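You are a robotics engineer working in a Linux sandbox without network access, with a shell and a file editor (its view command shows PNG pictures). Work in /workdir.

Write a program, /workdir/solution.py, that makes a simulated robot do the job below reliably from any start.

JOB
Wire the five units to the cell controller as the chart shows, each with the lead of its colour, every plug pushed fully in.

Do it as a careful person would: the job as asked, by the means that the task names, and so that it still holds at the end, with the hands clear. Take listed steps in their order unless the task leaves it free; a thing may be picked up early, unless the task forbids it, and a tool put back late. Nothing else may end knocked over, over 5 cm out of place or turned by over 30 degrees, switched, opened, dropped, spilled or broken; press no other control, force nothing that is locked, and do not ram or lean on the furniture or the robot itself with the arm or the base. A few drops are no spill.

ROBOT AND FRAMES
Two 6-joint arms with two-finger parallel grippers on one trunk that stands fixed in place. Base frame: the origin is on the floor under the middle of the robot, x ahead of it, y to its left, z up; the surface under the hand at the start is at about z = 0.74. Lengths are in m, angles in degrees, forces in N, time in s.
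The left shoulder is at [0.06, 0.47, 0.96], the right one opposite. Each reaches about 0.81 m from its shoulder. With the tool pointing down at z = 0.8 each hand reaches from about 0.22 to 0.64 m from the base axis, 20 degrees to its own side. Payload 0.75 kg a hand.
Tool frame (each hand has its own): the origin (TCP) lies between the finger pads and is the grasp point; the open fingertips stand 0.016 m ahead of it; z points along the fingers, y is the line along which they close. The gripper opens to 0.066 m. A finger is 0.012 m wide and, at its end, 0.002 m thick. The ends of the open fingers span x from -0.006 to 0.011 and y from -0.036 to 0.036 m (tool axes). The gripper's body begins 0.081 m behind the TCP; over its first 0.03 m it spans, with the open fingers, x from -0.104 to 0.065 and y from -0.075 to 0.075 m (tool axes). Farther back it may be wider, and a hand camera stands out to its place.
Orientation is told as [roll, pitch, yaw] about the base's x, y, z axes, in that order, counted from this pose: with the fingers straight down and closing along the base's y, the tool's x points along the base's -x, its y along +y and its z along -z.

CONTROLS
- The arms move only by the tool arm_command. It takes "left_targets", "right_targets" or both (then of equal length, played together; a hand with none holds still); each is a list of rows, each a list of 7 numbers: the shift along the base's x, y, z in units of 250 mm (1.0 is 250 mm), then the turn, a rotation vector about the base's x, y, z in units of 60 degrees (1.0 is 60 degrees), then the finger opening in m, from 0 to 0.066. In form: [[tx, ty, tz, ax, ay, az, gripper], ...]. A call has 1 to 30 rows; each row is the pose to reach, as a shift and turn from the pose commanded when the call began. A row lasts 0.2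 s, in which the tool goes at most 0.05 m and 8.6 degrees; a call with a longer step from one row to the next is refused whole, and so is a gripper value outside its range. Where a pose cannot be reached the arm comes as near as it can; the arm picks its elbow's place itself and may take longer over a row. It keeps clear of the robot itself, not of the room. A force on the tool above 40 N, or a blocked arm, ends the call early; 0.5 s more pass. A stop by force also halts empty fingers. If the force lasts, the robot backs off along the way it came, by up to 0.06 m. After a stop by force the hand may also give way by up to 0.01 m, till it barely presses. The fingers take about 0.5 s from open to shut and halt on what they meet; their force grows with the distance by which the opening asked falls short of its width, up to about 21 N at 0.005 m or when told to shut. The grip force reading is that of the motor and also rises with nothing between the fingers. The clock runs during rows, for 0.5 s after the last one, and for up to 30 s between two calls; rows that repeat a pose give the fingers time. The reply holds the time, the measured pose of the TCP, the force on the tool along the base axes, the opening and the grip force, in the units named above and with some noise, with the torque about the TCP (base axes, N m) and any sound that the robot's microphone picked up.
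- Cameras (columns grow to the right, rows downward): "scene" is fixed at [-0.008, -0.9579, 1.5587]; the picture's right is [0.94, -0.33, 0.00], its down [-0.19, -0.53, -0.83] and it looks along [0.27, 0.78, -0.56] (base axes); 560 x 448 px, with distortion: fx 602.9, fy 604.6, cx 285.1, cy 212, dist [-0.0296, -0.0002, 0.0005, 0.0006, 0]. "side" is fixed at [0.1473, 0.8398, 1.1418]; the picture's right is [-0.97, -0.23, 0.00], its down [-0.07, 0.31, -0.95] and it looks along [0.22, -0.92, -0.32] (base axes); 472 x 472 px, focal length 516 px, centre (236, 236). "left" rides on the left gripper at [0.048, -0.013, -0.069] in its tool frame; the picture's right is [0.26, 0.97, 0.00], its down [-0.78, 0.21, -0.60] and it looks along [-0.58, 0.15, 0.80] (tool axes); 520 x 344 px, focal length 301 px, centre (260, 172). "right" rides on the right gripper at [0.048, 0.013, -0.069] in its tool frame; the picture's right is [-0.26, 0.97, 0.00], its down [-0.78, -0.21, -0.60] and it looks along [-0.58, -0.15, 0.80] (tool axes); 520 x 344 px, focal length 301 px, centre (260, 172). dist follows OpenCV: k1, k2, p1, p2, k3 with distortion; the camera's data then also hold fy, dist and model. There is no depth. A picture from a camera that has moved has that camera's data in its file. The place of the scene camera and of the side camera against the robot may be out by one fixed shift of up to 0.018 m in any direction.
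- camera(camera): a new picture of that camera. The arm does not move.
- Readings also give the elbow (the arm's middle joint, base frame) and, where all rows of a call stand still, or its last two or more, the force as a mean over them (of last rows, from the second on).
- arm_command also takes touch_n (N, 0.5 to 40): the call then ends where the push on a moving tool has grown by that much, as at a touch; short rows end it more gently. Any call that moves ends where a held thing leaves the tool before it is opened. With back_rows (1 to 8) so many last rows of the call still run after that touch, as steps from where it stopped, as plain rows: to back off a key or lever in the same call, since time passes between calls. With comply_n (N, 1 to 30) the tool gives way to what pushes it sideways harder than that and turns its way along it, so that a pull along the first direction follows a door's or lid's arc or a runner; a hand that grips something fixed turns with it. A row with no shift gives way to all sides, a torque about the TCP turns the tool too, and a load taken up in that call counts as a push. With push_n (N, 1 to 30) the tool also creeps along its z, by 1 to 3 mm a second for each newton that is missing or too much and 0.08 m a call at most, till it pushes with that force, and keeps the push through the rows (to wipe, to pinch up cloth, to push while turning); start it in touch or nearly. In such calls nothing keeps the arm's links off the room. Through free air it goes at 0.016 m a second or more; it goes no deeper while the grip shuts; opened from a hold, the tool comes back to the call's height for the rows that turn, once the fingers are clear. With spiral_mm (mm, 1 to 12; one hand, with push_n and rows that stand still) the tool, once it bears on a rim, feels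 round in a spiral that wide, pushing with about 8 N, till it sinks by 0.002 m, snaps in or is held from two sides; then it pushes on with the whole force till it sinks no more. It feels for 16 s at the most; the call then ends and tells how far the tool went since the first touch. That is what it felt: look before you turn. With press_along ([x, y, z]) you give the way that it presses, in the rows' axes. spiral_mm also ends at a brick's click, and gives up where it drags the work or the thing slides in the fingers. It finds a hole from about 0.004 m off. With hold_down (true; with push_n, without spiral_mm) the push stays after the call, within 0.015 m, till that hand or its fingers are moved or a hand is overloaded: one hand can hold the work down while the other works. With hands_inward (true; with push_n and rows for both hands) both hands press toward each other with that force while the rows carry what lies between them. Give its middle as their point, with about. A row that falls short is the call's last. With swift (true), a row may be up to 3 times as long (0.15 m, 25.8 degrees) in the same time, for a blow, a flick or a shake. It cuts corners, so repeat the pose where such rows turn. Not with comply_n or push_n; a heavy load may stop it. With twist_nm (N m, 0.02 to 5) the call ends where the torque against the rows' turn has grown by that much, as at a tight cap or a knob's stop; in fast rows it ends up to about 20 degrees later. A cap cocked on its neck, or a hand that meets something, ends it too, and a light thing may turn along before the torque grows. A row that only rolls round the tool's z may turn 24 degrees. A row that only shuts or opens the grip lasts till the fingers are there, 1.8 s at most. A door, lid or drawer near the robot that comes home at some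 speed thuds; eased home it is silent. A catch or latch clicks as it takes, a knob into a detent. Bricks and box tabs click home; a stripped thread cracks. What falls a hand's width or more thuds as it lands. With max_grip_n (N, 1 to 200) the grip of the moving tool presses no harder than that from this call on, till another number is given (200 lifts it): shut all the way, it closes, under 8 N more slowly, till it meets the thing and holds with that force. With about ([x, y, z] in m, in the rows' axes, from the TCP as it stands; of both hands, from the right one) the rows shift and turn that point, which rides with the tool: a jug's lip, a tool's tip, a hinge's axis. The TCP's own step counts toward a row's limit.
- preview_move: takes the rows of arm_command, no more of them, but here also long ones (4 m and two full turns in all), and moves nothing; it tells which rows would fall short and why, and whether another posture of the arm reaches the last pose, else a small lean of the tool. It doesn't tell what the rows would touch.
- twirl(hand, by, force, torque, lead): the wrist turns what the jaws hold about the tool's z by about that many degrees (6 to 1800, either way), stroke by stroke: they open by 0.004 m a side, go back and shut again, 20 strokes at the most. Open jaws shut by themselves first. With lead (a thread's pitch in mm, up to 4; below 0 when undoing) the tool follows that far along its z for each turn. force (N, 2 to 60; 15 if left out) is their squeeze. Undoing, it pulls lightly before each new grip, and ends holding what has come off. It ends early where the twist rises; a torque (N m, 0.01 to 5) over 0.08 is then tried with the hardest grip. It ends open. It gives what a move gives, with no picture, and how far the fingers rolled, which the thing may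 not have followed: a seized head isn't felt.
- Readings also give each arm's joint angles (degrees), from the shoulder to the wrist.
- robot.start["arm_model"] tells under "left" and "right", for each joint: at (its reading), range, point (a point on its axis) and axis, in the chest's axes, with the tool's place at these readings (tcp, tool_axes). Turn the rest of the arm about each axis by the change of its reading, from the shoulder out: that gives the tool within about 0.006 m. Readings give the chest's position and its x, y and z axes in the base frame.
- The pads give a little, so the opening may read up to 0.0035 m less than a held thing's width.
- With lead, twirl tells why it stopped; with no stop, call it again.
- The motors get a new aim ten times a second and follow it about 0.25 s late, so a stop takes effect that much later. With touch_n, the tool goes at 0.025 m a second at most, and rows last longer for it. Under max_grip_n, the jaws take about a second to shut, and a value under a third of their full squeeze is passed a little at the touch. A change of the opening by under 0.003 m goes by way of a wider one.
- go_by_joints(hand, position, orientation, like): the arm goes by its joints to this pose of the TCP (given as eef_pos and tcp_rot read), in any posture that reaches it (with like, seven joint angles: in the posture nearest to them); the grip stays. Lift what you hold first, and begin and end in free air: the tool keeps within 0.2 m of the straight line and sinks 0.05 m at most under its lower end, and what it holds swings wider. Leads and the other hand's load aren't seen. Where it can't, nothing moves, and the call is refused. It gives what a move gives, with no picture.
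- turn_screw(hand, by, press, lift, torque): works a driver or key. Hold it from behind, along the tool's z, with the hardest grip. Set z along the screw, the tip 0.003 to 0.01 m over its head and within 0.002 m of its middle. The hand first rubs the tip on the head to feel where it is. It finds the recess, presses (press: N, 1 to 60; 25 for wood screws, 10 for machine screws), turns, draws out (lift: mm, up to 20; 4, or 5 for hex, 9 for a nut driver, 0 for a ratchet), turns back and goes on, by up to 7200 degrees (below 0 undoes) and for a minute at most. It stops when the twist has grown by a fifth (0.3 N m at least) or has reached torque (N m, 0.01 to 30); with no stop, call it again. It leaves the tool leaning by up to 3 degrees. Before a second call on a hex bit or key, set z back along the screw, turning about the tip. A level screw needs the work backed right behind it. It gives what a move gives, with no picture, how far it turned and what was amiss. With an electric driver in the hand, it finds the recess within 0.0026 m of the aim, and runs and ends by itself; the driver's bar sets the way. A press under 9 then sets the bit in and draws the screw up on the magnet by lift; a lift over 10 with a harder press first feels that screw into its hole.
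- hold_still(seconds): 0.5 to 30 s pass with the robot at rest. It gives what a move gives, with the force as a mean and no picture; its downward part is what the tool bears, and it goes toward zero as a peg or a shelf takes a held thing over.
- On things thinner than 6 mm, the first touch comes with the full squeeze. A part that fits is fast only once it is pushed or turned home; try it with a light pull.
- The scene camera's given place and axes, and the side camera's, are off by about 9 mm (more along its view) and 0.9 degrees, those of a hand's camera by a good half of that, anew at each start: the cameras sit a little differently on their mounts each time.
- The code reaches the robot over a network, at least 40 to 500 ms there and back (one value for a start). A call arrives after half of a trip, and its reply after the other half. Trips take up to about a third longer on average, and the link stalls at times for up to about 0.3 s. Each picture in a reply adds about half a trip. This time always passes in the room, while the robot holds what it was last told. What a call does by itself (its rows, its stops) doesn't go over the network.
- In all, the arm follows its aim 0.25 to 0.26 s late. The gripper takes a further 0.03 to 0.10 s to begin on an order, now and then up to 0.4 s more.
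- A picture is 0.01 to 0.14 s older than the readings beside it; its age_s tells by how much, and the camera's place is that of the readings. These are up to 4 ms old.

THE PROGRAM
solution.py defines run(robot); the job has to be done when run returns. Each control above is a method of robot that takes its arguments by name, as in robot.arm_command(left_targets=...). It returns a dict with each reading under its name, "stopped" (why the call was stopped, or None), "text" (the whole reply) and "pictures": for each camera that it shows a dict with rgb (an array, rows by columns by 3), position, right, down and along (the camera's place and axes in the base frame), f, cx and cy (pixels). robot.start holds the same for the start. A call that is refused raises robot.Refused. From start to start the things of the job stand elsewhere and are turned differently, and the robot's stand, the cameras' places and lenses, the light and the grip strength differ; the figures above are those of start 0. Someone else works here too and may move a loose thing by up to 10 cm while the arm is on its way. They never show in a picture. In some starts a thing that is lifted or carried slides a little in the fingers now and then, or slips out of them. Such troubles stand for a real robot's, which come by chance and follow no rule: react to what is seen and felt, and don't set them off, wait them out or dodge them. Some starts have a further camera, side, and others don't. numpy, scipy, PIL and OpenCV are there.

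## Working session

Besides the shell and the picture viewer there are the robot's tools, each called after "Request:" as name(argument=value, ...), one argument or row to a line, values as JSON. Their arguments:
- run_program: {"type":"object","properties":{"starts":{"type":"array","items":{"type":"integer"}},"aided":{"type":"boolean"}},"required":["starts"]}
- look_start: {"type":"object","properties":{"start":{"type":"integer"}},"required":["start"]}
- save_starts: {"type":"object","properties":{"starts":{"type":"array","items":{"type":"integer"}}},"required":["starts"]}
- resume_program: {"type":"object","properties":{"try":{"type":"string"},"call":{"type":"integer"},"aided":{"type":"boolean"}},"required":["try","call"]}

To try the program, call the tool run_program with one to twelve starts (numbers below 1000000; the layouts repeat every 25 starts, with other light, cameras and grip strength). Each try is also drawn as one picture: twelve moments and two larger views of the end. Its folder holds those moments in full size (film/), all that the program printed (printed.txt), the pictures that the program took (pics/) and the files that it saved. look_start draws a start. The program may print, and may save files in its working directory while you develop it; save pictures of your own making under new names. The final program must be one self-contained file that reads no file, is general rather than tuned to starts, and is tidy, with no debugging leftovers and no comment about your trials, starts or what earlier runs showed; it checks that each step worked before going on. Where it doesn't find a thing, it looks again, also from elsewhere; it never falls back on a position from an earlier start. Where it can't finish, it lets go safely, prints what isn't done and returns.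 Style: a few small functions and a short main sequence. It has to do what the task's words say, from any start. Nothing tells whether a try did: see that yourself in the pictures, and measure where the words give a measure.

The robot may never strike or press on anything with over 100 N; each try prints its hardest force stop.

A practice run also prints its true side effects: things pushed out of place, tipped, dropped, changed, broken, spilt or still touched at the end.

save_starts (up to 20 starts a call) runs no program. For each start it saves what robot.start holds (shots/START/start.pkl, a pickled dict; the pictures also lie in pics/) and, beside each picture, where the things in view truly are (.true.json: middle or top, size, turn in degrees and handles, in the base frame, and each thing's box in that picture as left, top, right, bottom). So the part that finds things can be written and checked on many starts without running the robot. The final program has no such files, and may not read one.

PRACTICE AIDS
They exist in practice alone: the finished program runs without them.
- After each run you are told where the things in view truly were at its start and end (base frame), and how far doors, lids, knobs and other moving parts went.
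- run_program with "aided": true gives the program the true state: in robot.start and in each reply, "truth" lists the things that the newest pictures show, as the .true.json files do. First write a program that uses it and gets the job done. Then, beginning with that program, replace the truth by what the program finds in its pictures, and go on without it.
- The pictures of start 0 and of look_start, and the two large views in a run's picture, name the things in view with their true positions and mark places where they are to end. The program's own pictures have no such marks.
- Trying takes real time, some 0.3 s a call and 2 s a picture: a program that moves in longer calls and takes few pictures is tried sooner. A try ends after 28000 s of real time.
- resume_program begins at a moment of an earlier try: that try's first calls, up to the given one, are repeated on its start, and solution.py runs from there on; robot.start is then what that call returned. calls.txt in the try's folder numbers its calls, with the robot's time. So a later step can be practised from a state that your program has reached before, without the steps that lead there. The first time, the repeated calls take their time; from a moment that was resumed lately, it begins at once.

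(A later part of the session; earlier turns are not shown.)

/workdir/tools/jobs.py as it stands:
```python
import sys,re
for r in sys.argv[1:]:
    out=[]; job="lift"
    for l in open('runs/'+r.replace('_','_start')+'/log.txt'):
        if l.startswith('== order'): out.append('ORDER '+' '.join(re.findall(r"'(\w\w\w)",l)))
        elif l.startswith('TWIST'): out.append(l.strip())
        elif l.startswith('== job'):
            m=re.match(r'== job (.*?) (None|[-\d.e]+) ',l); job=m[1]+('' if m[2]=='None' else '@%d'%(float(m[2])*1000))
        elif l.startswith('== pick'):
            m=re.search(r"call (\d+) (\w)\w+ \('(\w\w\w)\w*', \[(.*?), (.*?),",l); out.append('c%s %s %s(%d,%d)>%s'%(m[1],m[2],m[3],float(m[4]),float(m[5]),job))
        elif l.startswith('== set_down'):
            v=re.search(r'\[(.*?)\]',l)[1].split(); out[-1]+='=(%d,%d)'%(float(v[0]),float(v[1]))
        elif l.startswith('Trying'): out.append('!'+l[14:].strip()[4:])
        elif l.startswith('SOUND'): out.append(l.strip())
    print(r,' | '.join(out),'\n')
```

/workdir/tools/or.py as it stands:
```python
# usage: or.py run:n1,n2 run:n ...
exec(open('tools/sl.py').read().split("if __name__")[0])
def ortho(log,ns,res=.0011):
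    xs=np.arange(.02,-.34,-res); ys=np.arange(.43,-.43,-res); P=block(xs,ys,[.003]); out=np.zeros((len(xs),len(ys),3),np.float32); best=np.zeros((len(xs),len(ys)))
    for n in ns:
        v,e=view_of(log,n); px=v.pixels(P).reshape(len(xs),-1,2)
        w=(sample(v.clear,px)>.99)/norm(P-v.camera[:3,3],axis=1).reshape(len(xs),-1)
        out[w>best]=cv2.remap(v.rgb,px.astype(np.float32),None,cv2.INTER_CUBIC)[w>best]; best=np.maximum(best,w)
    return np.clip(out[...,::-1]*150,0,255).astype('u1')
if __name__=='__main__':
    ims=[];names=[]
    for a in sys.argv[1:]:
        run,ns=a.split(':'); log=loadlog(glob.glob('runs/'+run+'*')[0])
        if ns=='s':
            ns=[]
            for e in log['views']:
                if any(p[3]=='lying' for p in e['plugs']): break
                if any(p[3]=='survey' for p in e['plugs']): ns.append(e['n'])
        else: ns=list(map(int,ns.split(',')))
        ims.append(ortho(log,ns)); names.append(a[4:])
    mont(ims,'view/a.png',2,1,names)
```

```bash
cd /workdir && sed -n 1,380p src/g_job.py
```

```text
# ---------------------------------------------------------------- looking

# Places of the left hand's camera in the base frame; the right hand's are opposite.
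HIGH_EYE, FRONT_EYE, CHART_EYE = (0.28, 0.25, 1.13), (0.28, 0.17, 1.0), (0.26, 0.12, 1.12)
SWEEP = [(-0.09, y) for y in (0.2, -0.2, 0.05, -0.33, 0.33, -0.05)]
SWEEP += [(x, y) for x in (-0.22, -0.03) for y in (0.08, -0.08, 0.3, -0.3)]
SOCKET_VIEWS = (0.27, 0.075, -0.075, -0.275)
# The opening of fingers that hold a plug: at least, and at most by its faces or by its edges.
LEAST_WIDTH, FLAT_WIDTH, EDGE_WIDTH = 0.012, 0.0156, 0.0214
BESIDE_LEAD = 0.035


class Loose:
    """A plug that was seen lying on the table; only a close look gives it the full score of 1."""

    def __init__(self, colour, plug, score, fresh=True):
        self.colour, self.plug, self.score, self.fresh = colour, plug, score, fresh


class Cell:
    """The two arms, what the chart asks for, and where the plugs and leads are."""

    def __init__(self, robot):
        self.sounds = []
        self.arms = [Arm(robot, name, self.sounds) for name in ("left", "right")]
        self.wiring, self.plan, self.ways = {}, None, {}
        self.loose, self.leads, self.drawn_out = [], [], set()
        # Moves that come first: a socket, the socket beside whose plug its own is laid, and how far to the left.
        self.untwists = []
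        # How well a sighting has to score, and the places where a close look found no plug.
        self.least_score, self.mistaken = 0.45, []
        # For each plugged socket: its plug's pose, how that was brought in, and how deep it is.
        self.filled, self.used, self.depths = {}, {}, {}
        # A socket is listed each time its plug was moved, a step with it failed, or it was pushed again.
        self.moved, self.failed, self.pushed = [], [], []

    def empty(self, colour=None):
        """The sockets that still want a plug, from left to right."""
        sockets = [name for name in self.wiring if name not in self.filled and colour in (None, self.wiring[name])]
        return sorted(sockets, key=lambda name: -SOCKETS[name])

    def not_home(self):
        """How many plugs sit loosely in their sockets: each snaps as it goes home and pops as it comes out."""
        return len(self.filled) - self.sounds.count("snap") + self.sounds.count("pop")

    def doubtful(self):
        """The sockets whose plugs should get another push, the likeliest to stand out first."""
        depths = {name: self.depths[name] + 0.002 * self.pushed.count(name) for name in self.filled}
        enough = PIN_LENGTH + 0.001 if self.not_home() > 0 else HOME_DEPTH
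        return sorted((name for name in depths if depths[name] < enough), key=depths.get)

    def ends(self, *more):
        """The loose plug, also from those given, for each empty socket; a lead's left plug goes to its left socket."""
        items = sorted({*self.loose, *more}, key=lambda item: -item.plug[1, 3])
        return {socket: item for colour in COLOURS
                for socket, item in zip(self.empty(colour), [item for item in items if item.colour == colour])}

    def nearer_arm(self, y):
        return self.arms[0 if y + self.arms[0].state[1] > 0 else 1]

    def look(self, arm):
        """A picture from an arm's camera, which also updates that arm's calibration."""
        view = arm.view()
        for plug in self.filled.values():
            hide_plug(view, plug)
        arm.locate(view, [name for name in SOCKETS if name not in self.filled])
        return view

    def ways_into(self, socket):
        """Each arm and grasp that can plug this socket, as (cost, arm, pitch, roll)."""
        if socket not in self.ways:
            ways = [(*best_roll(arm, socket, pitch), arm, pitch) for arm in self.arms for pitch in PITCHES]
            self.ways[socket] = [(cost, arm, pitch, roll) for cost, roll, arm, pitch in ways if cost < np.inf]
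        return self.ways[socket]

    def best_way(self, plug, socket):
        """The easiest way to bring a lying plug straight into a socket."""
        ways = [(cost + pick_cost(arm, plug, pitch, self.filled), arm, pitch, roll)
                for cost, arm, pitch, roll in self.ways_into(socket)]
        return min(ways, key=lambda way: way[0])


def travel(arm, goal, last=(0, 0, 0)):
    """Go to a pose by way of the free room in front of the equipment, ending with the given step."""
    ends = [arm.tool(), shifted(goal, -np.array(last))]
    start, end = (shifted(end, (min(-0.075 - end[0, 3], 0), 0, max(0.085 - end[2, 3], 0))) for end in ends)
    if not arm.move(start, *arm.way_round(start, end), end, ends[1], goal, pace=0.04):
        raise Trouble("the arm was stopped on its way")


def look_from(arm, eye, target, above):
    arm.opening = WIDE
    travel(arm, aimed(arm, eye, np.array(target), above))


def raise_arm(arm):
    """Bring an arm high up on its own side, unless it is there."""
    if norm(arm.in_base(arm.tool() @ arm.mount) * (1, arm.side, 1) - HIGH_EYE) > 0.04:
        look_from(arm, HIGH_EYE, (-0.09, 0.2 * arm.side, 0), 14 * DEG)


def make_room(cell, arm):
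    raise_arm(cell.arms[arm is cell.arms[0]])


def sockets_agree(view, count, reach):
    """Whether so many sockets, of both the units and the controller, show just where they are expected."""
    seen = {name for name in SOCKETS if find_socket(view, name, reach) is not None}
    return bool(len(seen) >= count and seen & set(UNITS) and seen & set(PORTS))


def first_fit(arm, y):
    """Calibrate an arm afresh from a view of the sockets near y; True if it worked."""
    arm.state, arm.cover = FIRST_GUESS.copy(), np.diag(FIRST_DOUBT ** 2)
    look_from(arm, FRONT_EYE, (0, y, SOCKET_HEIGHT), 17 * DEG)
    view = arm.view()
    x, y, yaw = guess_bench(view)
    for dx, dy in block([0, 0.025, -0.025], [0, 0.025, -0.025, 0.05, -0.05], [0])[:, :2]:
        arm.state = FIRST_GUESS + np.r_[x + dx, y + dy, 0, yaw, np.zeros(12)]
        arm.cover, arm.looked_from = np.diag(FIRST_DOUBT ** 2), arm.tool()
        arm.locate(view, SOCKETS)
        if sockets_agree(view, 5, 0.001):
            return True
    return False


def find_equipment(arm):
    """Calibrate an arm from near by, and go on in short steps up to its high place."""
    for y in (0.1, 0.02, 0.16, -0.05, 0.06, 0.22):
        if first_fit(arm, y * arm.side):
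            agreed = 0
            for share in (1 / 4, 1 / 3, 1 / 2, 1):
                high = aimed(arm, HIGH_EYE, np.array([-0.03, 0.2 * arm.side, 0]), 14 * DEG)
                arm.move(shifted(arm.tool(), share * gap(high, arm.tool())))
                view = arm.view()
                arm.locate(view, SOCKETS)
                agreed += sockets_agree(view, 3, 0.002)
            if agreed >= 2:
                return
    raise Trouble("the equipment was not found")


def read_chart(cell):
    """Look at the chart, with either hand and turning to its middle, till all its lines are plain."""
    target = (0.2, -cell.arms[0].state[1], 0.13)
    for arm in cell.arms[::-1] * 3:
        make_room(cell, arm)
        look_from(arm, CHART_EYE, target, 17 * DEG)
        view = arm.view()
        sheet = find_chart(view)
        wiring = chart_wiring(view, sheet)
        if wiring:
            return wiring
        target = apply(sheet, (0, 0, 0.145))
    raise Trouble("the chart could not be read")


def note_plugs(cell, view):
    """Keep the loose plugs and the leads that a picture shows."""
    def trust(item):
        shows = sample(view.clear, view.pixels(apply(item.plug, PLUG_PARTS[0]))).min() > 0.99
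        return item.score + (0.15 if item.fresh else -0.4 * shows)

    for colour in COLOURS:
        cell.leads.append((colour, lead_points(view, colour)))
        known = [item for item in cell.loose if item.colour == colour]
        cell.loose = [item for item in cell.loose if item.colour != colour]
        for plug, score in lying_plugs(view, colour, cell.least_score) if cell.empty(colour) else []:
            score -= 0.12 * sum(norm(gap(other, plug)[:3]) < 0.015 for other in cell.mistaken)
            same = [item for item in known if norm(gap(item.plug, plug)[:3]) < 0.02]
            if score > cell.least_score and not any(item.fresh and item.score > score for item in same):
                known = [item for item in known if item not in same] + [Loose(colour, plug, score)]
        cell.loose += sorted(known, key=trust, reverse=True)[:len(cell.empty(colour))]


def look_over(cell, x, y):
    arm = cell.nearer_arm(y)
    make_room(cell, arm)
    look_from(arm, HIGH_EYE, (x, y, 0), 14 * DEG)
    view = cell.look(arm)
    note_plugs(cell, view)
    return view


def count_twists(cell):
    """The twist of each two neighbouring leads, by their sockets: the left lead's two, then the right lead's."""
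    for x, y in SWEEP:
        if len(cell.loose) < len(cell.empty()):
            look_over(cell, x, y)
    plugs, twists = {name: item.plug for name, item in cell.ends().items()}, {}
    leads = [cell.empty(colour) for colour in COLOURS if {*cell.empty(colour)} <= set(plugs)]
    for left, right in pairwise(sorted(leads, key=lambda names: -sum(plugs[name][1, 3] for name in names))):
        ys = plugs[left[1]][1, 3], plugs[right[0]][1, 3]
        if ys[0] - ys[1] < 0.16:
            pair = [(cell.wiring[names[0]], [plugs[name] for name in names]) for names in (left[::-1], right)]
            twists[*left, *right] = twist_of(look_over(cell, -0.28, np.mean(ys)), *pair)
    return twists


def untwisting(cell, sockets, twist):
    """The moves that free two leads: their nearest plugs are carried over each other, after making room for that."""
    way = int(np.sign(twist))
    far, near, other, _ = sockets[::way]
    ys, tails = ({name: way * apply(item.plug, (x, 0, 0))[1] for name, item in cell.ends().items()} for x in (0, -0.1))
    near_over, other_over = (near, other, way * BESIDE_LEAD), (other, near, way * BESIDE_LEAD)
    if abs(twist) == 1:
        return [(far, near, way * (ys[other] - ys[near] + 2.5 * BESIDE_LEAD)), near_over]
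    hemmed_in = any(ys[far] < ys[name] and max(ys[name], tails[name]) < ys[far] + 0.08 for name in ys)
    return [near_over if hemmed_in or abs(twist) > 2 else (far, near, way * 3.5 * BESIDE_LEAD), other_over, near_over]


def plan_move(cell, plugs):
    """As Plan.next_move, but linked leads are freed first."""
    while cell.untwists and {*cell.untwists[0][:2]} <= set(plugs):
        socket, other, offset = cell.untwists[0]
        apart = abs(gap(plugs[socket], plugs[other])[1])
        has_room = cell.wiring[socket] == cell.wiring[other] and apart > abs(offset) - LEEWAY
        if not (cell.moved or has_room):
            return socket, plugs[other][1, 3] + offset
        cell.untwists, cell.moved = cell.untwists[1:], []
    cell.untwists = []
    cell.plan = cell.plan or best_plan(cell.wiring, plugs, -cell.arms[0].state[1])
    return cell.plan.next_move(plugs, cell.moved)


def next_job(cell):
    """Look over the table till the plug that is to be moved next has just been seen."""
    sweep, cell.leads = list(SWEEP), []
    for item in cell.loose:
        item.fresh = item.score == 1
    for _ in range(2 * len(SWEEP)):
        if len(cell.loose) < len(cell.empty()) and sweep:
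            look_over(cell, *sweep.pop(0))
            continue
        ends = cell.ends()
        if not ends:
            break
        least = min(cell.failed.count(name) // 6 for name in ends)
        plugs = {name: item.plug for name, item in ends.items() if cell.failed.count(name) // 6 == least}
        socket, stop = plan_move(cell, plugs)
        if ends[socket].fresh:
            return ends[socket], socket, stop
        cell.loose.remove(ends[socket])
        look_over(cell, *plugs[socket][:2, 3])
    cell.least_score = max(cell.least_score - 0.05, 0.3)
    raise Trouble("no loose plug was found")


def see_lying(cell, view, colour, guess, reach):
    """Measure a lying plug anew, from close by."""
    plug, fit = track_lying(view, colour, guess, reach)
    if fit < 0.52:
        cell.mistaken.append(guess)
        raise Trouble(f"the {colour} plug is not where it was")
    return plug


def see_held(cell, arm, colour):
    """Measure how the plug sits in the fingers, leaving out a roll between them; gives the picture."""
    def track(roll):
        guess = arm.tool() @ arm.held @ pose(turn=(roll, 0, 0))
        plug, fit = track_plug(view, colour, guess, HELD_DOUBT, (0.005, 0, 0.005, 0, 15 * DEG, 0))
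        return plug @ pose(turn=(-roll, 0, 0)), fit

    if not LEAST_WIDTH < arm.width < EDGE_WIDTH:
        raise Trouble(f"the {colour} plug is not held")
    view = cell.look(arm)
    view.clear[:] = 1
    rolls = [0] if arm.width < FLAT_WIDTH else np.radians([12, -12, 23, -23, 34, -34, 45])
    plug, fit = max(map(track, rolls), key=lambda item: item[1])
    if fit < 0.45:
        raise Trouble(f"the {colour} plug sits badly in the fingers")
    arm.held = inv(arm.tool()) @ plug
    return view


def see_seated(cell, view, socket):
    """Note how deep a socket's plug is in, or that the socket is empty."""
    if find_socket(view, socket, 0.004) is not None:
        del cell.filled[socket]
        return
    guess = seat(socket, cell.used[socket][2])
    plug, fit = track_plug(view, cell.wiring[socket], guess, SEATED_DOUBT, (0.008, 0, 0, 30 * DEG, 0, 0))
    cell.depths[socket] = np.clip(tip_in(socket, plug)[0], 0.002, PIN_LENGTH) if fit > 0.5 else 0.008


def check_sockets(cell):
    """Look at every plugged socket, to find those whose plug has come out or stands out."""
    for y in SOCKET_VIEWS:
        sockets = [name for name in cell.filled if y == min(SOCKET_VIEWS, key=lambda at: abs(at - SOCKETS[name]))]
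        if sockets:
            arm = cell.nearer_arm(y)
            make_room(cell, arm)
            look_from(arm, FRONT_EYE, (0, y, SOCKET_HEIGHT), 17 * DEG)
            view = arm.show_plugs(cell.look(arm))
            for name in sockets:
                see_seated(cell, view, name)


# ---------------------------------------------------------------- handling

# For one attempt after the other: where the shut fingers come down over a plug, where they
# then grip it, and their opening on the way there. A snug one passes inside a lead beside the plug.
GRASPS = [((0, 0, 0.017), (0, 0, 0), OPEN), ((0, 0.004, 0.016), (0, 0, 0.003), SNUG),
          ((0, 0, 0.024), (0, 0, 0.0035), OPEN), ((0, -0.004, 0.015), (-0.006, 0, 0.003), SNUG),
          ((0, 0, 0.014), (0.002, 0, 0.0035), OPEN)]
AIM_SHIFTS = [(0, 0), (0, 0.0012), (0, -0.0012), (0.0012, 0), (-0.0012, 0), (0, 0.0024)]
PUSHES = [(0.008, 6), (0.010, 9), (0.0115, 12), (0.0125, 15), (0.0135, 17)]
HOME_DEPTH, LOOSE_DEPTH, TAUT_SPAN, GENTLE_GRIP, MOST_STEPS = 0.0087, 0.0075, 0.40, 5, 60


def move_plug(arm, *plugs, **how):
    """Carry the held plug through these poses."""
    return arm.move(*[plug @ inv(arm.held) for plug in plugs], **how)


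def close_on(arm, plug, hand, widest=FLAT_WIDTH):
    """Come down on a plug and shut the fingers: gently, and hard only if they hold nothing else. True if so."""
    for above, blocked_at in ((0.006, 0.0105), (0, 0.006)):
        arm.move(shifted(hand, (0, 0, above)), pace=0.006)
        if arm.tool()[2, 3] > hand[2, 3] + blocked_at:
            return False
    if norm(gap(hand, arm.tool())[:3]) > 0.0018:
        arm.move(hand, pace=0.006)
    arm.grip(0.0, GENTLE_GRIP)
    if arm.width > widest:
        # The fingertips may be rubbing on the table.
        arm.move(shifted(arm.tool(), (0, 0, 0.002)), pace=0.006)
        arm.grip(0.0, 1.5 * GENTLE_GRIP)
    held = inv(arm.tool()) @ plug
    arm.held = pose(held[:3, 3] * (1, 0, 1), (0, np.arctan2(-held[2, 0], held[0, 0]), 0))
    if arm.width < widest:
        arm.grip(0.0)
    return LEAST_WIDTH < arm.width < widest


def let_go(arm, opening=NARROW):
    arm.move(arm.tool(), push=0)
    arm.grip(opening)
    arm.held = None
    arm.move(arm.tool() @ CLEAR_OF_PLUG, pace=0.012)


def pinches(cell, view, item):
    """The ways to pinch a lying plug's lead and draw it back, as (cost, arm, pitch, from where, to where)."""
    others = KDTree(np.vstack([lead_points(view, colour) for colour in COLOURS if colour != item.colour])[:, :2])
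    anchors = [plug for name, plug in cell.filled.items() if cell.wiring[name] == item.colour]
    spots, scores = follow_lead(view, item.colour, item.plug, 26)
    for index, spot in enumerate(spots[5:], 5):
        crowd = (max(0.02 - others.query(spot[:2, 3])[0], 0) / 0.005) ** 2
        missed = sum(norm(gap(other, spot)[:3]) < 0.015 for other in cell.mistaken)
        doubt = 15 * (scores[index] < 0.5) + 4 * missed + index / 5
        for arm, pitch in product(cell.arms, np.radians([0, 15, 30])):
            ahead = pose(spot[:3, 3])
            room = arm.in_base(ahead @ grasp(pitch) @ CLEAR_OF_PLUG @ arm.mount)[0] - BODY_FRONT
            for back in np.clip(room, 0, (0.12, 0.06)):
                goal = shifted(ahead, (-back, -0.05 * spot[1, 0], 0))
                crosses = others.query(np.linspace(spot, goal, 25)[:, :2, 3])[0].min() < 0.005
                if all(norm(gap(goal, anchor)[:3]) + 0.006 * index < LONGEST_SPAN for anchor in anchors):
                    cost = pick_cost(arm, spot, pitch, cell.filled) + pitch / (6 * DEG) + ((0.12 - back) / 0.04) ** 2
                    yield cost + crowd + doubt + 2 * TOO_HARD * crosses, arm, pitch, spot, goal


def pull_back(cell, item, limit=np.inf):
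    """Draw a plug that can't be gripped back over the table by its lead, which also turns its pin ahead."""
    ways = [way for way in pinches(cell, look_over(cell, *item.plug[:2, 3]), item) if way[0] < limit]
    if not ways:
        raise Trouble(f"the {item.colour} lead is out of reach")
    _, arm, pitch, spot, goal = min(ways, key=lambda way: way[0])
    make_room(cell, arm)
    arm.opening = PINCH
    travel(arm, spot @ grasp(pitch) @ pose((0, 0, -0.05)), (0, 0, -0.015))
    spot = onto_lead(cell.look(arm), item.colour, spot)
    start, end = (shifted(at @ grasp(pitch), (0, 0, 0.014)) for at in (spot, goal))
    arm.settle(start, 0.002)
    arm.move(shifted(spot @ grasp(pitch), (0, 0, -0.0018)), pace=0.004)
    arm.move(arm.tool(), push=0)
    arm.grip(0.0, 2 * GENTLE_GRIP)
```

```bash
cd /workdir && sed -n 380,730p src/g_job.py
```

```text
    arm.grip(0.0, 2 * GENTLE_GRIP)
    if 0.0007 < arm.width < 0.0048:
        arm.move(start, *arm.way_round(start, end), end, shifted(end, (0, 0, -0.012)), pace=0.012)
    else:
        cell.mistaken.append(spot)
    let_go(arm, PINCH)


def approach(cell, arm, item, pitch, choosy):
    """Bring the open hand over a lying plug, and measure the plug from there."""
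    make_room(cell, arm)
    cell.loose.remove(item)
    arm.opening = OPEN
    travel(arm, item.plug @ grasp(pitch) @ pose((0.012, 0, -0.055)), (0, 0, -0.015))
    view = cell.look(arm)
    plug = upright(see_lying(cell, view, item.colour, item.plug, 0.012))
    if dip_of(plug) > dip_of(item.plug) + 14 * DEG:
        cell.loose.append(Loose(item.colour, plug, 1))
        raise Trouble(f"the {item.colour} plug hangs nose down")
    if not right_way_round(view, item.colour, plug):
        cell.loose.append(Loose(item.colour, levelled(end_for_end(plug)), 1))
        raise Trouble(f"the {item.colour} plug lies the other way round")
    if choosy and leads_at(view, item.colour, plug, ON_TOP).mean() > 0.08 and arm.in_base(plug)[0] > BODY_FRONT + 0.15:
        pull_back(cell, Loose(item.colour, levelled(plug), 1), 2 * TOO_HARD)
        raise Trouble(f"another lead lay across the {item.colour} plug")
    return plug


def caught_lead(cell, arm, colour, strict):
    """Whether another lead has come up with the held plug: on top of it, or staying beside it as the hand moves."""
    def leads_seen():
        view = arm.show_plugs(see_held(cell, arm, colour))
        plug = arm.tool() @ arm.held
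        plain = before_table(view, *apply(plug, BESIDE).T[::2])
        return leads_at(view, colour, plug, ON_TOP), leads_at(view, colour, plug, BESIDE) * plain

    top, beside = leads_seen()
    for step in ((0, 0.025, 0.02), (0, -0.05, 0.005)):
        if top.mean() > 0.1 or beside.mean() < 0.05 or not strict:
            return top.mean() > 0.1
        arm.move(shifted(arm.tool(), step))
        beside = np.minimum(beside, leads_seen()[1])
    return beside.mean() > 0.05


def pick(cell, arm, item, pitch, attempt):
    """Take a lying plug up, and no other lead with it.

    The fingers come down shut and open just over the plug, which parts the leads
    above it, and the plug is drawn back from under those on its pin before it is lifted.
    """
    over, shift, opening = GRASPS[attempt % len(GRASPS)]
    plug = approach(cell, arm, item, pitch, attempt < 2)
    arm.grip(0.001)
    arm.move(plug @ pose(over) @ pose((0, 0, plug[2, 3] - PLUG_HALF)) @ grasp(pitch), pace=0.01)
    arm.grip(OPEN)
    seen = see_lying(cell, cell.look(arm), item.colour, plug, 0.006)
    plug, on_edge = upright(seen), abs(seen[2, 1]) > 0.15
    hand = plug @ pose(shift) @ grasp(pitch)
    if opening == SNUG and not on_edge:
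        arm.settle(shifted(hand, (0, 0, 0.013)), 0.0008)
        arm.grip(opening)
    if not close_on(arm, plug, hand, EDGE_WIDTH if on_edge else FLAT_WIDTH):
        let_go(arm, OPEN)
        raise Trouble(f"the {item.colour} plug could not be gripped")
    move_plug(arm, plug @ pose((-0.016, 0, 0.002)), plug @ pose((-0.016, 0, 0.035)), pace=0.012)
    if caught_lead(cell, arm, item.colour, attempt < 5):
        lay_down(cell, arm, item.colour, levelled(plug) @ pose((0, 0.012 * (-1) ** attempt, 0)))
        raise Trouble(f"another lead was caught with the {item.colour} plug")


def lift_taut(cell, arm, colour):
    """Raise the held plug till its lead is nearly taut, unless that is plugged in or out of reach."""
    mates = [item.plug for item in cell.loose if item.colour == colour]
    for mate, y in product(mates, (arm.tool() @ arm.held)[1, 3] + arm.side * np.arange(0, 0.3, 0.03)):
        height = np.sqrt(max(TAUT_SPAN ** 2 - norm(mate[:2, 3] - (STOP_X, y)) ** 2, 0.01))
        top = flat_pose(STOP_X, y, height, 0) @ inv(arm.held)
        if arm.strain(top) < TOO_HARD:
            travel(arm, top)
            return


def draw_out(cell, arm, colour, y):
    """Before a loose lead is first carried over others toward y, lift it.

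    That draws it from under any lead that lies on it, which it would otherwise wrap and drag along.
    """
    start = (arm.tool() @ arm.held)[1, 3]
    others = [item.plug[1, 3] for item in cell.loose if item.colour != colour] + [SOCKETS[name] for name in cell.filled]
    if cell.plan and colour not in cell.drawn_out and any(min(start, y) < at < max(start, y) for at in others):
        cell.drawn_out.add(colour)
        lift_taut(cell, arm, colour)


def lay_down(cell, arm, colour, spot):
    """Lower the held plug onto the table and let go."""
    for height in (0.008, 0.0005):
        move_plug(arm, shifted(spot, (0, 0, height)), pace=0.008)
    let_go(arm)
    cell.loose.append(Loose(colour, spot, 0.5, fresh=False))


def set_down(cell, arm, colour, spot):
    """Carry the held plug to a spot on the table and lay it down."""
    travel(arm, shifted(spot, (0, 0, 0.03)) @ inv(arm.held), (0, 0, -0.015))
    see_held(cell, arm, colour)
    lay_down(cell, arm, colour, spot)


def spots_near(y):
    grid = block(np.arange(-0.21, -0.08, 0.02), y + np.arange(-0.14, 0.145, 0.014), np.radians([-25, 0, 25]))
    return [flat_pose(x, to, PLUG_HALF, yaw) for x, to, yaw in grid]


def spots_beside(view, item, side):
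    """Places along a lying plug and its lead, on one side of them."""
    line = [item.plug @ pose((x, 0, 0)) for x in (0.04, 0.02, 0)] + follow_lead(view, item.colour, item.plug, 10)[0]
    return [levelled(at) @ pose((0, side * offset, 0)) for at in line for offset in (0.022, 0.028, 0.035, 0.045)]


def free_spot(cell, arm, item, pitch, socket, y, spots=None):
    """A free place near y that this arm reaches and from which the plug can be brought into the socket."""
    plugs = [other.plug for other in cell.loose if other is not item]
    taken = np.vstack([points for colour, points in cell.leads if colour != item.colour]
                      + [apply(plug, PLUG_AND_TAIL) for plug in plugs])
    fences = [plug[1, 3] for plug in plugs] + [SOCKETS[name] for name in cell.empty(item.colour) if name != socket]
    leads = KDTree(taken[:, :2])
    taker = min(cell.ways_into(socket), key=lambda way: way[0])[1]
    lying = {name: end.plug for name, end in cell.ends(item).items()}

    @lru_cache
    def outlook(to):
        swaps = any((to - lying[name][1, 3]) * np.sign(SOCKETS[socket] - SOCKETS[name]) < 0.025
                    for name in cell.empty(item.colour) if name != socket and name in lying)
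        return 4 * swaps + (cell.plan.effort(lying | {socket: item.plug}, cell.moved, (socket, to)) if cell.plan else 0)

    def rough_cost(spot):
        x, to = spot[:2, 3]
        room = (abs(apply(inv(spot), taken)[:, :2]) - (0.028, 0.018)).max(1).min(initial=1)
        crosses = leads.query(np.linspace(item.plug[:2, 3], (x, to), 30))[0].min() < 0.004
        return ((max(0.012 - room, 0) / 0.008) ** 2 + 3 * crosses + arm.stretch(spot) + min(taker.stretch(spot), 3)
                + sum(lane_cost(spot, name) for name in cell.wiring if name != socket) + 2.5 * outlook(to)
                + 3 * sum(min(y, to) < fence < max(y, to) for fence in fences)
                + ((to - y) / 0.05) ** 2 + ((x - item.plug[0, 3]) / 0.15) ** 2 + (yaw_of(spot) / (40 * DEG)) ** 2)

    spots = [spot for spot in spots or spots_near(y)
             if arm.in_base(spot)[0] > BODY_FRONT + 0.09 and spot[0, 3] < -0.06 and abs(spot[1, 3]) < TABLE_HALF]
    return min(sorted(spots, key=rough_cost)[:16], key=lambda spot: rough_cost(spot)
               + pick_cost(arm, spot, pitch, cell.filled) + min(cell.best_way(spot, socket)[0], 2 * TOO_HARD))


def best_pick(cell, item, goal):
    """The arm and pitch that take a lying plug to a goal most easily; if none can, its lead is drawn back."""
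    ways = [(pick_cost(arm, item.plug, pitch, cell.filled) + arm.stretch(goal), arm, pitch)
            for arm in cell.arms for pitch in (*PITCHES, *STEEP_PITCHES)]
    cost, arm, pitch = min(ways, key=lambda way: way[0])
    if cost == np.inf:
        pull_back(cell, item)
        raise Trouble(f"the {item.colour} plug was out of reach")
    return arm, pitch


def loosen(cell, item):
    """Lift a lead by a plug and lay it back, which opens its tight crossings."""
    arm, pitch = best_pick(cell, item, item.plug)
    pick(cell, arm, item, pitch, 0)
    lift_taut(cell, arm, item.colour)
    set_down(cell, arm, item.colour, item.plug)


def put_aside(cell, item, socket, y):
    """Move a plug to a free place near y."""
    goal = flat_pose(STOP_X, y, PLUG_HALF, 0)
    arm, pitch = best_pick(cell, item, goal)
    make_room(cell, arm)
    look_from(arm, HIGH_EYE, goal[:3, 3], 14 * DEG)
    view = cell.look(arm)
    cell.leads += [(colour, lead_points(view, colour)) for colour in COLOURS]
    spots = [spot for _, other, offset in cell.untwists[:1] if cell.wiring[other] != item.colour
             for spot in spots_beside(view, cell.ends()[other], np.sign(offset))]
    spot = free_spot(cell, arm, item, pitch, socket, y, spots)
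    pick(cell, arm, item, pitch, cell.failed.count(socket))
    draw_out(cell, arm, item.colour, y)
    set_down(cell, arm, item.colour, spot)


def enter(cell, arm, socket, roll, aim):
    """Line the held plug up by sight and feel for the hole; True if the pin went in."""
    def step(depth, above=0.0, push=None):
        plug = shifted(seat(socket, roll, depth), (0, aim[0], aim[1] + above))
        move_plug(arm, plug, pace=0.006 if push is None else 0.002, push=push)
        return tip_in(socket, arm.tool() @ arm.held)

    colour = cell.wiring[socket]
    step(-0.018, 0.003)
    see_held(cell, arm, colour)
    step(-0.011, 0.0015)
    step(-0.006, 0.0005)
    see_held(cell, arm, colour)
    if norm(step(-0.002)[1:] - aim) < 0.0012:
        step(0.005, push=3)
        see_held(cell, arm, colour)
        if tip_in(socket, arm.tool() @ arm.held)[0] > 0.0026:
            return True
    step(-0.012)
    step(-0.028, 0.005)
    return False


def push_home(cell, arm, socket, roll):
    """Push harder step by step till the plug has snapped in and the push is firm, and let go."""
    before = cell.not_home()
    for index, (goal, push) in enumerate(PUSHES):
        snapped = cell.not_home() < max(before, 1) and index > 0
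        if snapped and norm(arm.force) > 27:
            break
        depth = max(goal, cell.depths[socket] + MM * min(index + 1, 3))
        if not move_plug(arm, seat(socket, roll, depth), pace=0.002, push=push) or snapped:
            break
    let_go(arm)
    cell.depths[socket] = PIN_LENGTH if cell.not_home() < max(before, 1) else 0.004


def plug_in(cell, arm, socket, pitch, roll):
    """Bring the held plug before its socket, into it and home; False if it is still in the hand."""
    travel(arm, shifted(seat(socket, roll, -0.04), (0, 0, 0.008)) @ inv(arm.held), (0.015, 0, -0.008))
    see_held(cell, arm, cell.wiring[socket])
    if clearance(seat(socket, roll) @ inv(arm.held), EQUIPMENT) < 0:
        return False
    if not any(enter(cell, arm, socket, roll, aim) for aim in AIM_SHIFTS):
        return False
    cell.filled[socket], cell.used[socket], cell.depths[socket] = seat(socket, roll), (arm, pitch, roll), 0.0
    push_home(cell, arm, socket, roll)
    return True


def bring_in(cell, item, socket, arm, pitch, roll):
    """Take a lying plug into its socket; if it won't go in, lay it down before it."""
    pick(cell, arm, item, pitch, cell.failed.count(socket))
    draw_out(cell, arm, item.colour, SOCKETS[socket])
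    if not plug_in(cell, arm, socket, pitch, roll):
        set_down(cell, arm, item.colour, free_spot(cell, arm, item, pitch, socket, SOCKETS[socket]))
        raise Trouble(f"the {item.colour} plug did not go into {socket}")


def push_again(cell, socket):
    """Grip a plug that may stand out of its socket, and push it home."""
    cell.pushed.append(socket)
    arm, pitch, roll = cell.used[socket]
    make_room(cell, arm)
    arm.opening = NARROW
    travel(arm, seat(socket, roll) @ grasp(pitch) @ CLEAR_OF_PLUG, (0.008, 0, -0.012))
    see_seated(cell, arm.show_plugs(cell.look(arm)), socket)
    if socket in cell.filled:
        plug = seat(socket, roll, cell.depths[socket])
        if not close_on(arm, plug, plug @ grasp(pitch), EDGE_WIDTH):
            let_go(arm)
            raise Trouble(f"the plug in {socket} could not be gripped")
        push_home(cell, arm, socket, roll)


def wire_one(cell):
    """Take one loose plug into its socket, or a step toward that."""
    item, socket, stop = next_job(cell)
    cost, arm, pitch, roll = cell.best_way(item.plug, socket)
    try:
        if cell.failed.count(socket) % 6 == 3:
            pull_back(cell, item)
            raise Trouble(f"the {item.colour} plug had to be moved by its lead")
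        if stop is not None or cost > TOO_HARD:
            put_aside(cell, item, socket, (item.plug[1, 3] + SOCKETS[socket]) / 2 if stop is None else stop)
        else:
            bring_in(cell, item, socket, arm, pitch, roll)
    except Trouble:
        cell.failed.append(socket)
        raise
    cell.moved.append(socket)


def recover(cell):
    """Lay down what a hand still holds, and open it."""
    for arm in cell.arms:
        if arm.held is not None and arm.width > 0.008:
            plug = shifted(arm.tool() @ arm.held, (-0.02, 0, 0))
            spot = flat_pose(min(plug[0, 3], -0.1), plug[1, 3], PLUG_HALF, yaw_of(plug))
            move_plug(arm, plug, shifted(spot, (0, 0, 0.035)), shifted(spot, (0, 0, 0.002)), pace=0.008)
        if arm.held is not None:
            let_go(arm, OPEN)


def find_links(cell):
    """Linked leads would pull each other out of their sockets: plan the moves that free them."""
    twists = count_twists(cell)
    for sockets in [sockets for sockets in twists if twists[sockets] is None]:
        with suppress(*FAULTS):
            loosen(cell, cell.ends()[sockets[0]])
        recover(cell)
        cell.loose = []
        twists = count_twists(cell)
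    for sockets, twist in twists.items():
        if twist:
            moves = untwisting(cell, sockets, twist)
            cell.untwists = cell.untwists + moves if twist > 0 else moves + cell.untwists


def wire_all(cell):
    """Plug one socket after the other; look at them all after any pop, and when nothing is left to do."""
    pops_checked, all_checked = 0, False
    for _ in range(MOST_STEPS):
        try:
            if cell.sounds.count("pop") > pops_checked or not (cell.doubtful() or cell.empty() or all_checked):
                pops_checked = cell.sounds.count("pop")
                check_sockets(cell)
                all_checked = True
            elif cell.doubtful():
                all_checked = False
                push_again(cell, cell.doubtful()[0])
            elif cell.empty():
                all_checked = False
                wire_one(cell)
            else:
                break
        except FAULTS as trouble:
            print("Trying again:", trouble)
            recover(cell)
    unwired = cell.empty() + [name for name in cell.filled if cell.depths[name] < LOOSE_DEPTH]
    if unwired:
        raise Trouble(f"no plug is fully in at {', '.join(unwired)}")


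def run(robot):
    cell = Cell(robot)
    try:
        for arm in cell.arms:
            make_room(cell, arm)
            find_equipment(arm)
        cell.wiring = read_chart(cell)
        with suppress(*FAULTS):
            find_links(cell)
        wire_all(cell)
    except FAULTS as trouble:
        print("Not done:", trouble)
    for arm in cell.arms:
        with suppress(*FAULTS):
            raise_arm(arm)
```

```bash
cd /workdir && cat runs/029_start290/printed.txt | head -60; python tools/jobs.py 029_290; ls runs/029_start290; cat dev/log.py; cat tools/hi.py
```

```text
[182] Trying again: the black plug could not be gripped
[200] Trying again: the black plug could not be gripped
[353] SOUND thud
[417] Trying again: another lead was caught with the black plug
[432] Trying again: the black plug had to be moved by its lead
[627] CHECKED 0 [] {'LAMP': 9.7, 'OUT 3': 9.6, '24 V': 10.0, 'SUPPLY': 10.0, 'STOP': 10.0, 'IN 2': 9.6, 'OUT 1': 10.0, 'HORN': 10.0, 'DOOR': 9.8, 'IN 1': 9.6}
sim s 1041 calls 628 real s 990 cpu 59
029_290 ORDER gre red yel bla blu | c40 r yel(-38,-88)>STOP@-13=(-150,0) | c63 r yel(-45,-157)>IN@2000=(-90,-68) | c84 r gre(-103,-273)>LAMP | c115 r gre(-69,-212)>OUT@3000 | c148 r bla(-68,37)>HORN@-172=(-90,-172) | c172 r bla(-49,119)>OUT@1000 | !black plug could not be gripped | c187 r bla(-48,118)>OUT@1000 | !black plug could not be gripped | c205 r bla(-49,108)>OUT@1000=(-90,-103) | c230 l blu(-28,319)>IN@1000=(-90,411) | c253 l blu(-30,249)>DOOR@356=(-90,356) | c275 r red(-78,122)>24 V | c304 l red(-57,210)>SUPPLY | c336 r yel(-138,17)>STOP | SOUND thud | c370 r yel(-78,-63)>IN@2000 | c400 r bla(-96,11)>OUT@1000 | !her lead was caught with the black plug | !black plug had to be moved by its lead | c437 r bla(-94,26)>OUT@1000 | c469 r bla(-145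,-106)>HORN | c512 l blu(-90,357)>DOOR@40=(-150,68) | c536 l blu(-87,411)>IN@1000=(-130,123) | c560 r blu(-152,71)>DOOR | c590 r blu(-126,113)>IN@1000 

calls.txt
film
film.png
log.pkl
log.txt
pics
printed.txt
solution.py


# ---- development logging (not part of the final program)
import pickle, time, traceback
np.set_printoptions(precision=1, suppress=True, linewidth=200)
U = np.r_[[1000] * 3, [1 / DEG] * 3]
say = print
OUT = open('log.txt', 'w')
def print(*a):
    say(*a, file=OUT, flush=True)
    if not str(a[0]).startswith((' ', '==')): say('[%s]' % LAST.get('call'), *a)
LOG = {'views': [], 'moves': [], 'events': []}
LAST = {'t': [], 'time': 0}
def six(T): return gap(T, np.eye(4)) * U
def wrap(owner, name, after=None, before=None):
    f = owner[name] if isinstance(owner, dict) else getattr(owner, name)
    def g(*a, **k):
        b = before(*a, **k) if before else None
        r = f(*a, **k)
        if after: after(r, b, *a, **k)
        return r
    owner.__setitem__(name, g) if isinstance(owner, dict) else setattr(owner, name, g)
G = globals()
def _view(v, b, arm):
    v.n = len(LOG['views'])
    LOG['views'].append(dict(n=v.n, arm=arm.name, call=LAST.get('call'), white=arm.white, camera=v.camera, mount=arm.mount, width=arm.width, held=arm.held,
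                             focal=v.focal, centre=v.centre, seen=v.seen, plugs=[], state=arm.state, joints=arm.joints, truth=LAST['t']))
wrap(Arm, 'view', _view)
def _locate(r, b, arm, v, *a):
    LOG['views'][v.n].update(camera=v.camera, seen=v.seen, state=arm.state)
    print(' look', v.n, arm.name[0], 'call', LAST.get('call'), 'seen', len(v.seen), 'corr', gap(arm.tool(), arm.tool(b)) * U, 'w %.1f' % (arm.width * 1000))
wrap(Arm, 'locate', _locate, lambda arm, *a: arm.state.copy())
def _track(r, b, view, colour, guess, doubt, *a):
    kind = 'lying' if doubt is LYING_DOUBT else 'held' if doubt is HELD_DOUBT else 'seated'
    LOG['views'][view.n]['plugs'].append((colour, r[0], r[1], kind, guess))
    t = sorted((t for t in LAST['t'] if t['name'] == colour + ' plug'), key=lambda t: norm(np.array(t['centre'][:2]) - LAST['bench'][:2] - r[0][:2, 3]))
    print('   ' + kind, colour, six(r[0]), 'tip', apply(r[0], (PIN_TIP, 0, 0)) * 1000, '%.2f' % r[1], 'd', six(inv(guess) @ r[0]), *([t[0]['centre'], t[0]['yaw'], t[0]['tilt']] if t else []))
def _tl(r, b, view, colour, guess, reach):
    LAST['quiet'] = False; _track(r, b, view, colour, guess, LYING_DOUBT)
wrap(G, 'track_plug', lambda *a: None if LAST.get('quiet') else _track(*a))
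wrap(G, 'track_lying', _tl, lambda *a: LAST.update(quiet=True))
wrap(G, 'twist_of', lambda r, b, v, *a: print('TWIST' if r != 0 else ' twist', r, v.n, [x[0] for x in a]))
wrap(G, 'best_plan', lambda r, b, *a: print('== order', list(r.ends)))
wrap(G, 'next_job', lambda r, b, cell: print('== job', r[1], r[2], 'loose', *['%s(%d %d %d)' % (i.colour[:3], *six(i.plug)[[0, 1, 5]]) for i in cell.loose]))
wrap(G, 'check_sockets', lambda r, b, cell: print('CHECKED', cell.not_home(), cell.empty(), {k: round(float(v) * 1000, 1) for k, v in cell.depths.items()}))
def _lying(r, b, view, colour, least):
    LAST['quiet'] = False
    LOG['views'][view.n]['plugs'] += [(colour, p, s, 'survey', None) for p, s in r]
    if r: print('   survey', colour, *['(%d %d %d) %.2f' % (*six(p)[[0, 1, 5]], s) for p, s in r])
wrap(G, 'lying_plugs', _lying, lambda *a: LAST.update(quiet=True))
def _move(r, b, arm, *goals, **k):
    print('     move', arm.name[0], '' if r else 'STOPPED', k.get('push', ''), gap(arm.tool(), goals[-1]) * U, 'q', (arm.joints[2:] / DEG).round(), 'F', arm.force)
    LOG['moves'].append(dict(arm=arm.name, q0=b[0], slack0=b[1], q=arm.joints, cmd=arm.solve(arm.command, arm.joints)[0], goal=arm.joints_for(goals[-1], arm.joints)[0], k=k, ok=r, F=arm.force, T=LAST['T'], n=len(goals)))
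wrap(Arm, 'move', _move, lambda arm, *a, **k: (arm.joints, arm.slack))
def _read(r, b, arm, reply):
    LAST['T'] = reply[arm.name + '_ft_torque']; LAST['bench'] = arm.state[:2]; LAST['time'] = reply['t']
    if reply.get('stopped'): print('STOP', reply['stopped'])
    for k in reply:
        if 'sound' in k or 'heard' in k: print(' SOUND', k, reply[k]) if reply[k] == 'snap' else print('SOUND', reply[k])
wrap(Arm, 'read', _read)
def _grip(r, b, arm, o, f=''): print('     grip', o, f, 'w %.1f' % (arm.width * 1000))
wrap(Arm, 'grip', _grip)
def _say(name):
    def b(*a, **k):
        print('==', name, 't=%.0f' % LAST['time'], 'call', LAST.get('call'), *[x.name if isinstance(x, Arm) else (x.colour, six(x.plug)[[0, 1, 5]].round().tolist()) if isinstance(x, Loose) else six(x) if isinstance(x, np.ndarray) and x.shape == (4, 4) else round(x / DEG) if isinstance(x, float) else x for x in a if not isinstance(x, (Cell, np.ndarray)) or np.shape(x) == (4, 4)])
    if name in G: wrap(G, name, None, b)
for _n in ('pick', 'plug_in', 'set_down', 'next_job', 'enter', 'push_home', 'recover', 'push_again', 'check_sockets', 'put_aside', 'read_chart', 'pull_back', 'lift_taut', 'loosen', 'first_fit', 'find_links'): _say(_n)
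_tb = recover
def recover(cell):
    print('   ' + traceback.format_exc()[-600:].replace('\n', '\n   ')); _tb(cell)
_run = run
def run(robot):
    LAST['call'] = 0
    class Spy:
        start = robot.start; Refused = robot.Refused
        def __getattr__(self, name):
            def f(**k):
                r = getattr(robot, name)(**k); LAST['call'] += 1
                if name == 'camera':
                    LAST['t'] = r.get('truth') or []
                    if r.get('heard'): print('SOUND in camera', r['heard'])
                return r
            return f
    t0 = time.time()
    try: _run(Spy())
    finally:
        pickle.dump(LOG, open('log.pkl', 'wb')); OUT.close(); say('sim s', round(LAST['time']), 'calls', LAST['call'], 'real s', round(time.time() - t0), 'cpu', round(time.process_time()))
# usage: hi.py run [from to]: the high views as plans, one per job
exec(open('tools/or.py').read().split("if __name__=='__main__':\n    ims")[0].replace("'__main__'","'x'"))
log=loadlog('runs/'+sys.argv[1]); a,b=(list(map(int,sys.argv[2:4]))+[0,9999])[:2] if len(sys.argv)>2 else (0,9999)
groups=[[]]
for e in log['views']:
    if e['camera'][2,3]>.3 and a<=e['call']<=b: groups[-1].append(e['n'])
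    elif groups[-1]: groups.append([])
groups=[g for g in groups if g and g[0]>8][:18]
mont([ortho(log,g,.0016) for g in groups],'view/a.png',3,1,['%d c%d'%(g[0],log['views'][g[0]]['call']) for g in groups])
```

```bash
cd /workdir && python tools/hi.py 029_start290; grep -i "twist" runs/029_start290/log.txt; cat tools/tw6.py
```

```text
 twist 0 13 ['blue', 'red']
 twist 0.0 14 ['red', 'black']
 twist 0 15 ['black', 'yellow']
 twist 0.0 16 ['yellow', 'green']
exec(open('tools/tw.py').read().rsplit('if __name__',1)[0])
from collections import defaultdict
T=defaultdict(list)
for name,t,v,leads in cases():
    if min(len(l[1]) for l in leads)<2: continue
    one, other = (lead_path(v, *lead, mate[0]) for lead, mate in permutations(leads))
    X=[]
    for i, j in zip(*np.nonzero(norm(one[0][:-1, None] - other[0][:-1], axis=2) < 0.005)):
        (a, b), (c, d) = one[0][i:i + 2], other[0][j:j + 2]
        turn = np.cross(b - a, d - c)[2]
        shares = np.cross(c - a, [d - c, b - a])[:, 2] / (turn + 1e-15)
        if shares.min() >= 0 and shares.max() < 1: X.append('%d/%d'%(100*unbroken(one,other,i),100*unbroken(other,one,j)))
    if X: T[int(name[4:])%25,leads[0][0][:3],leads[1][0][:3]].append(','.join(X))
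for k in sorted(T): print(k,*T[k],sep='   ')
```

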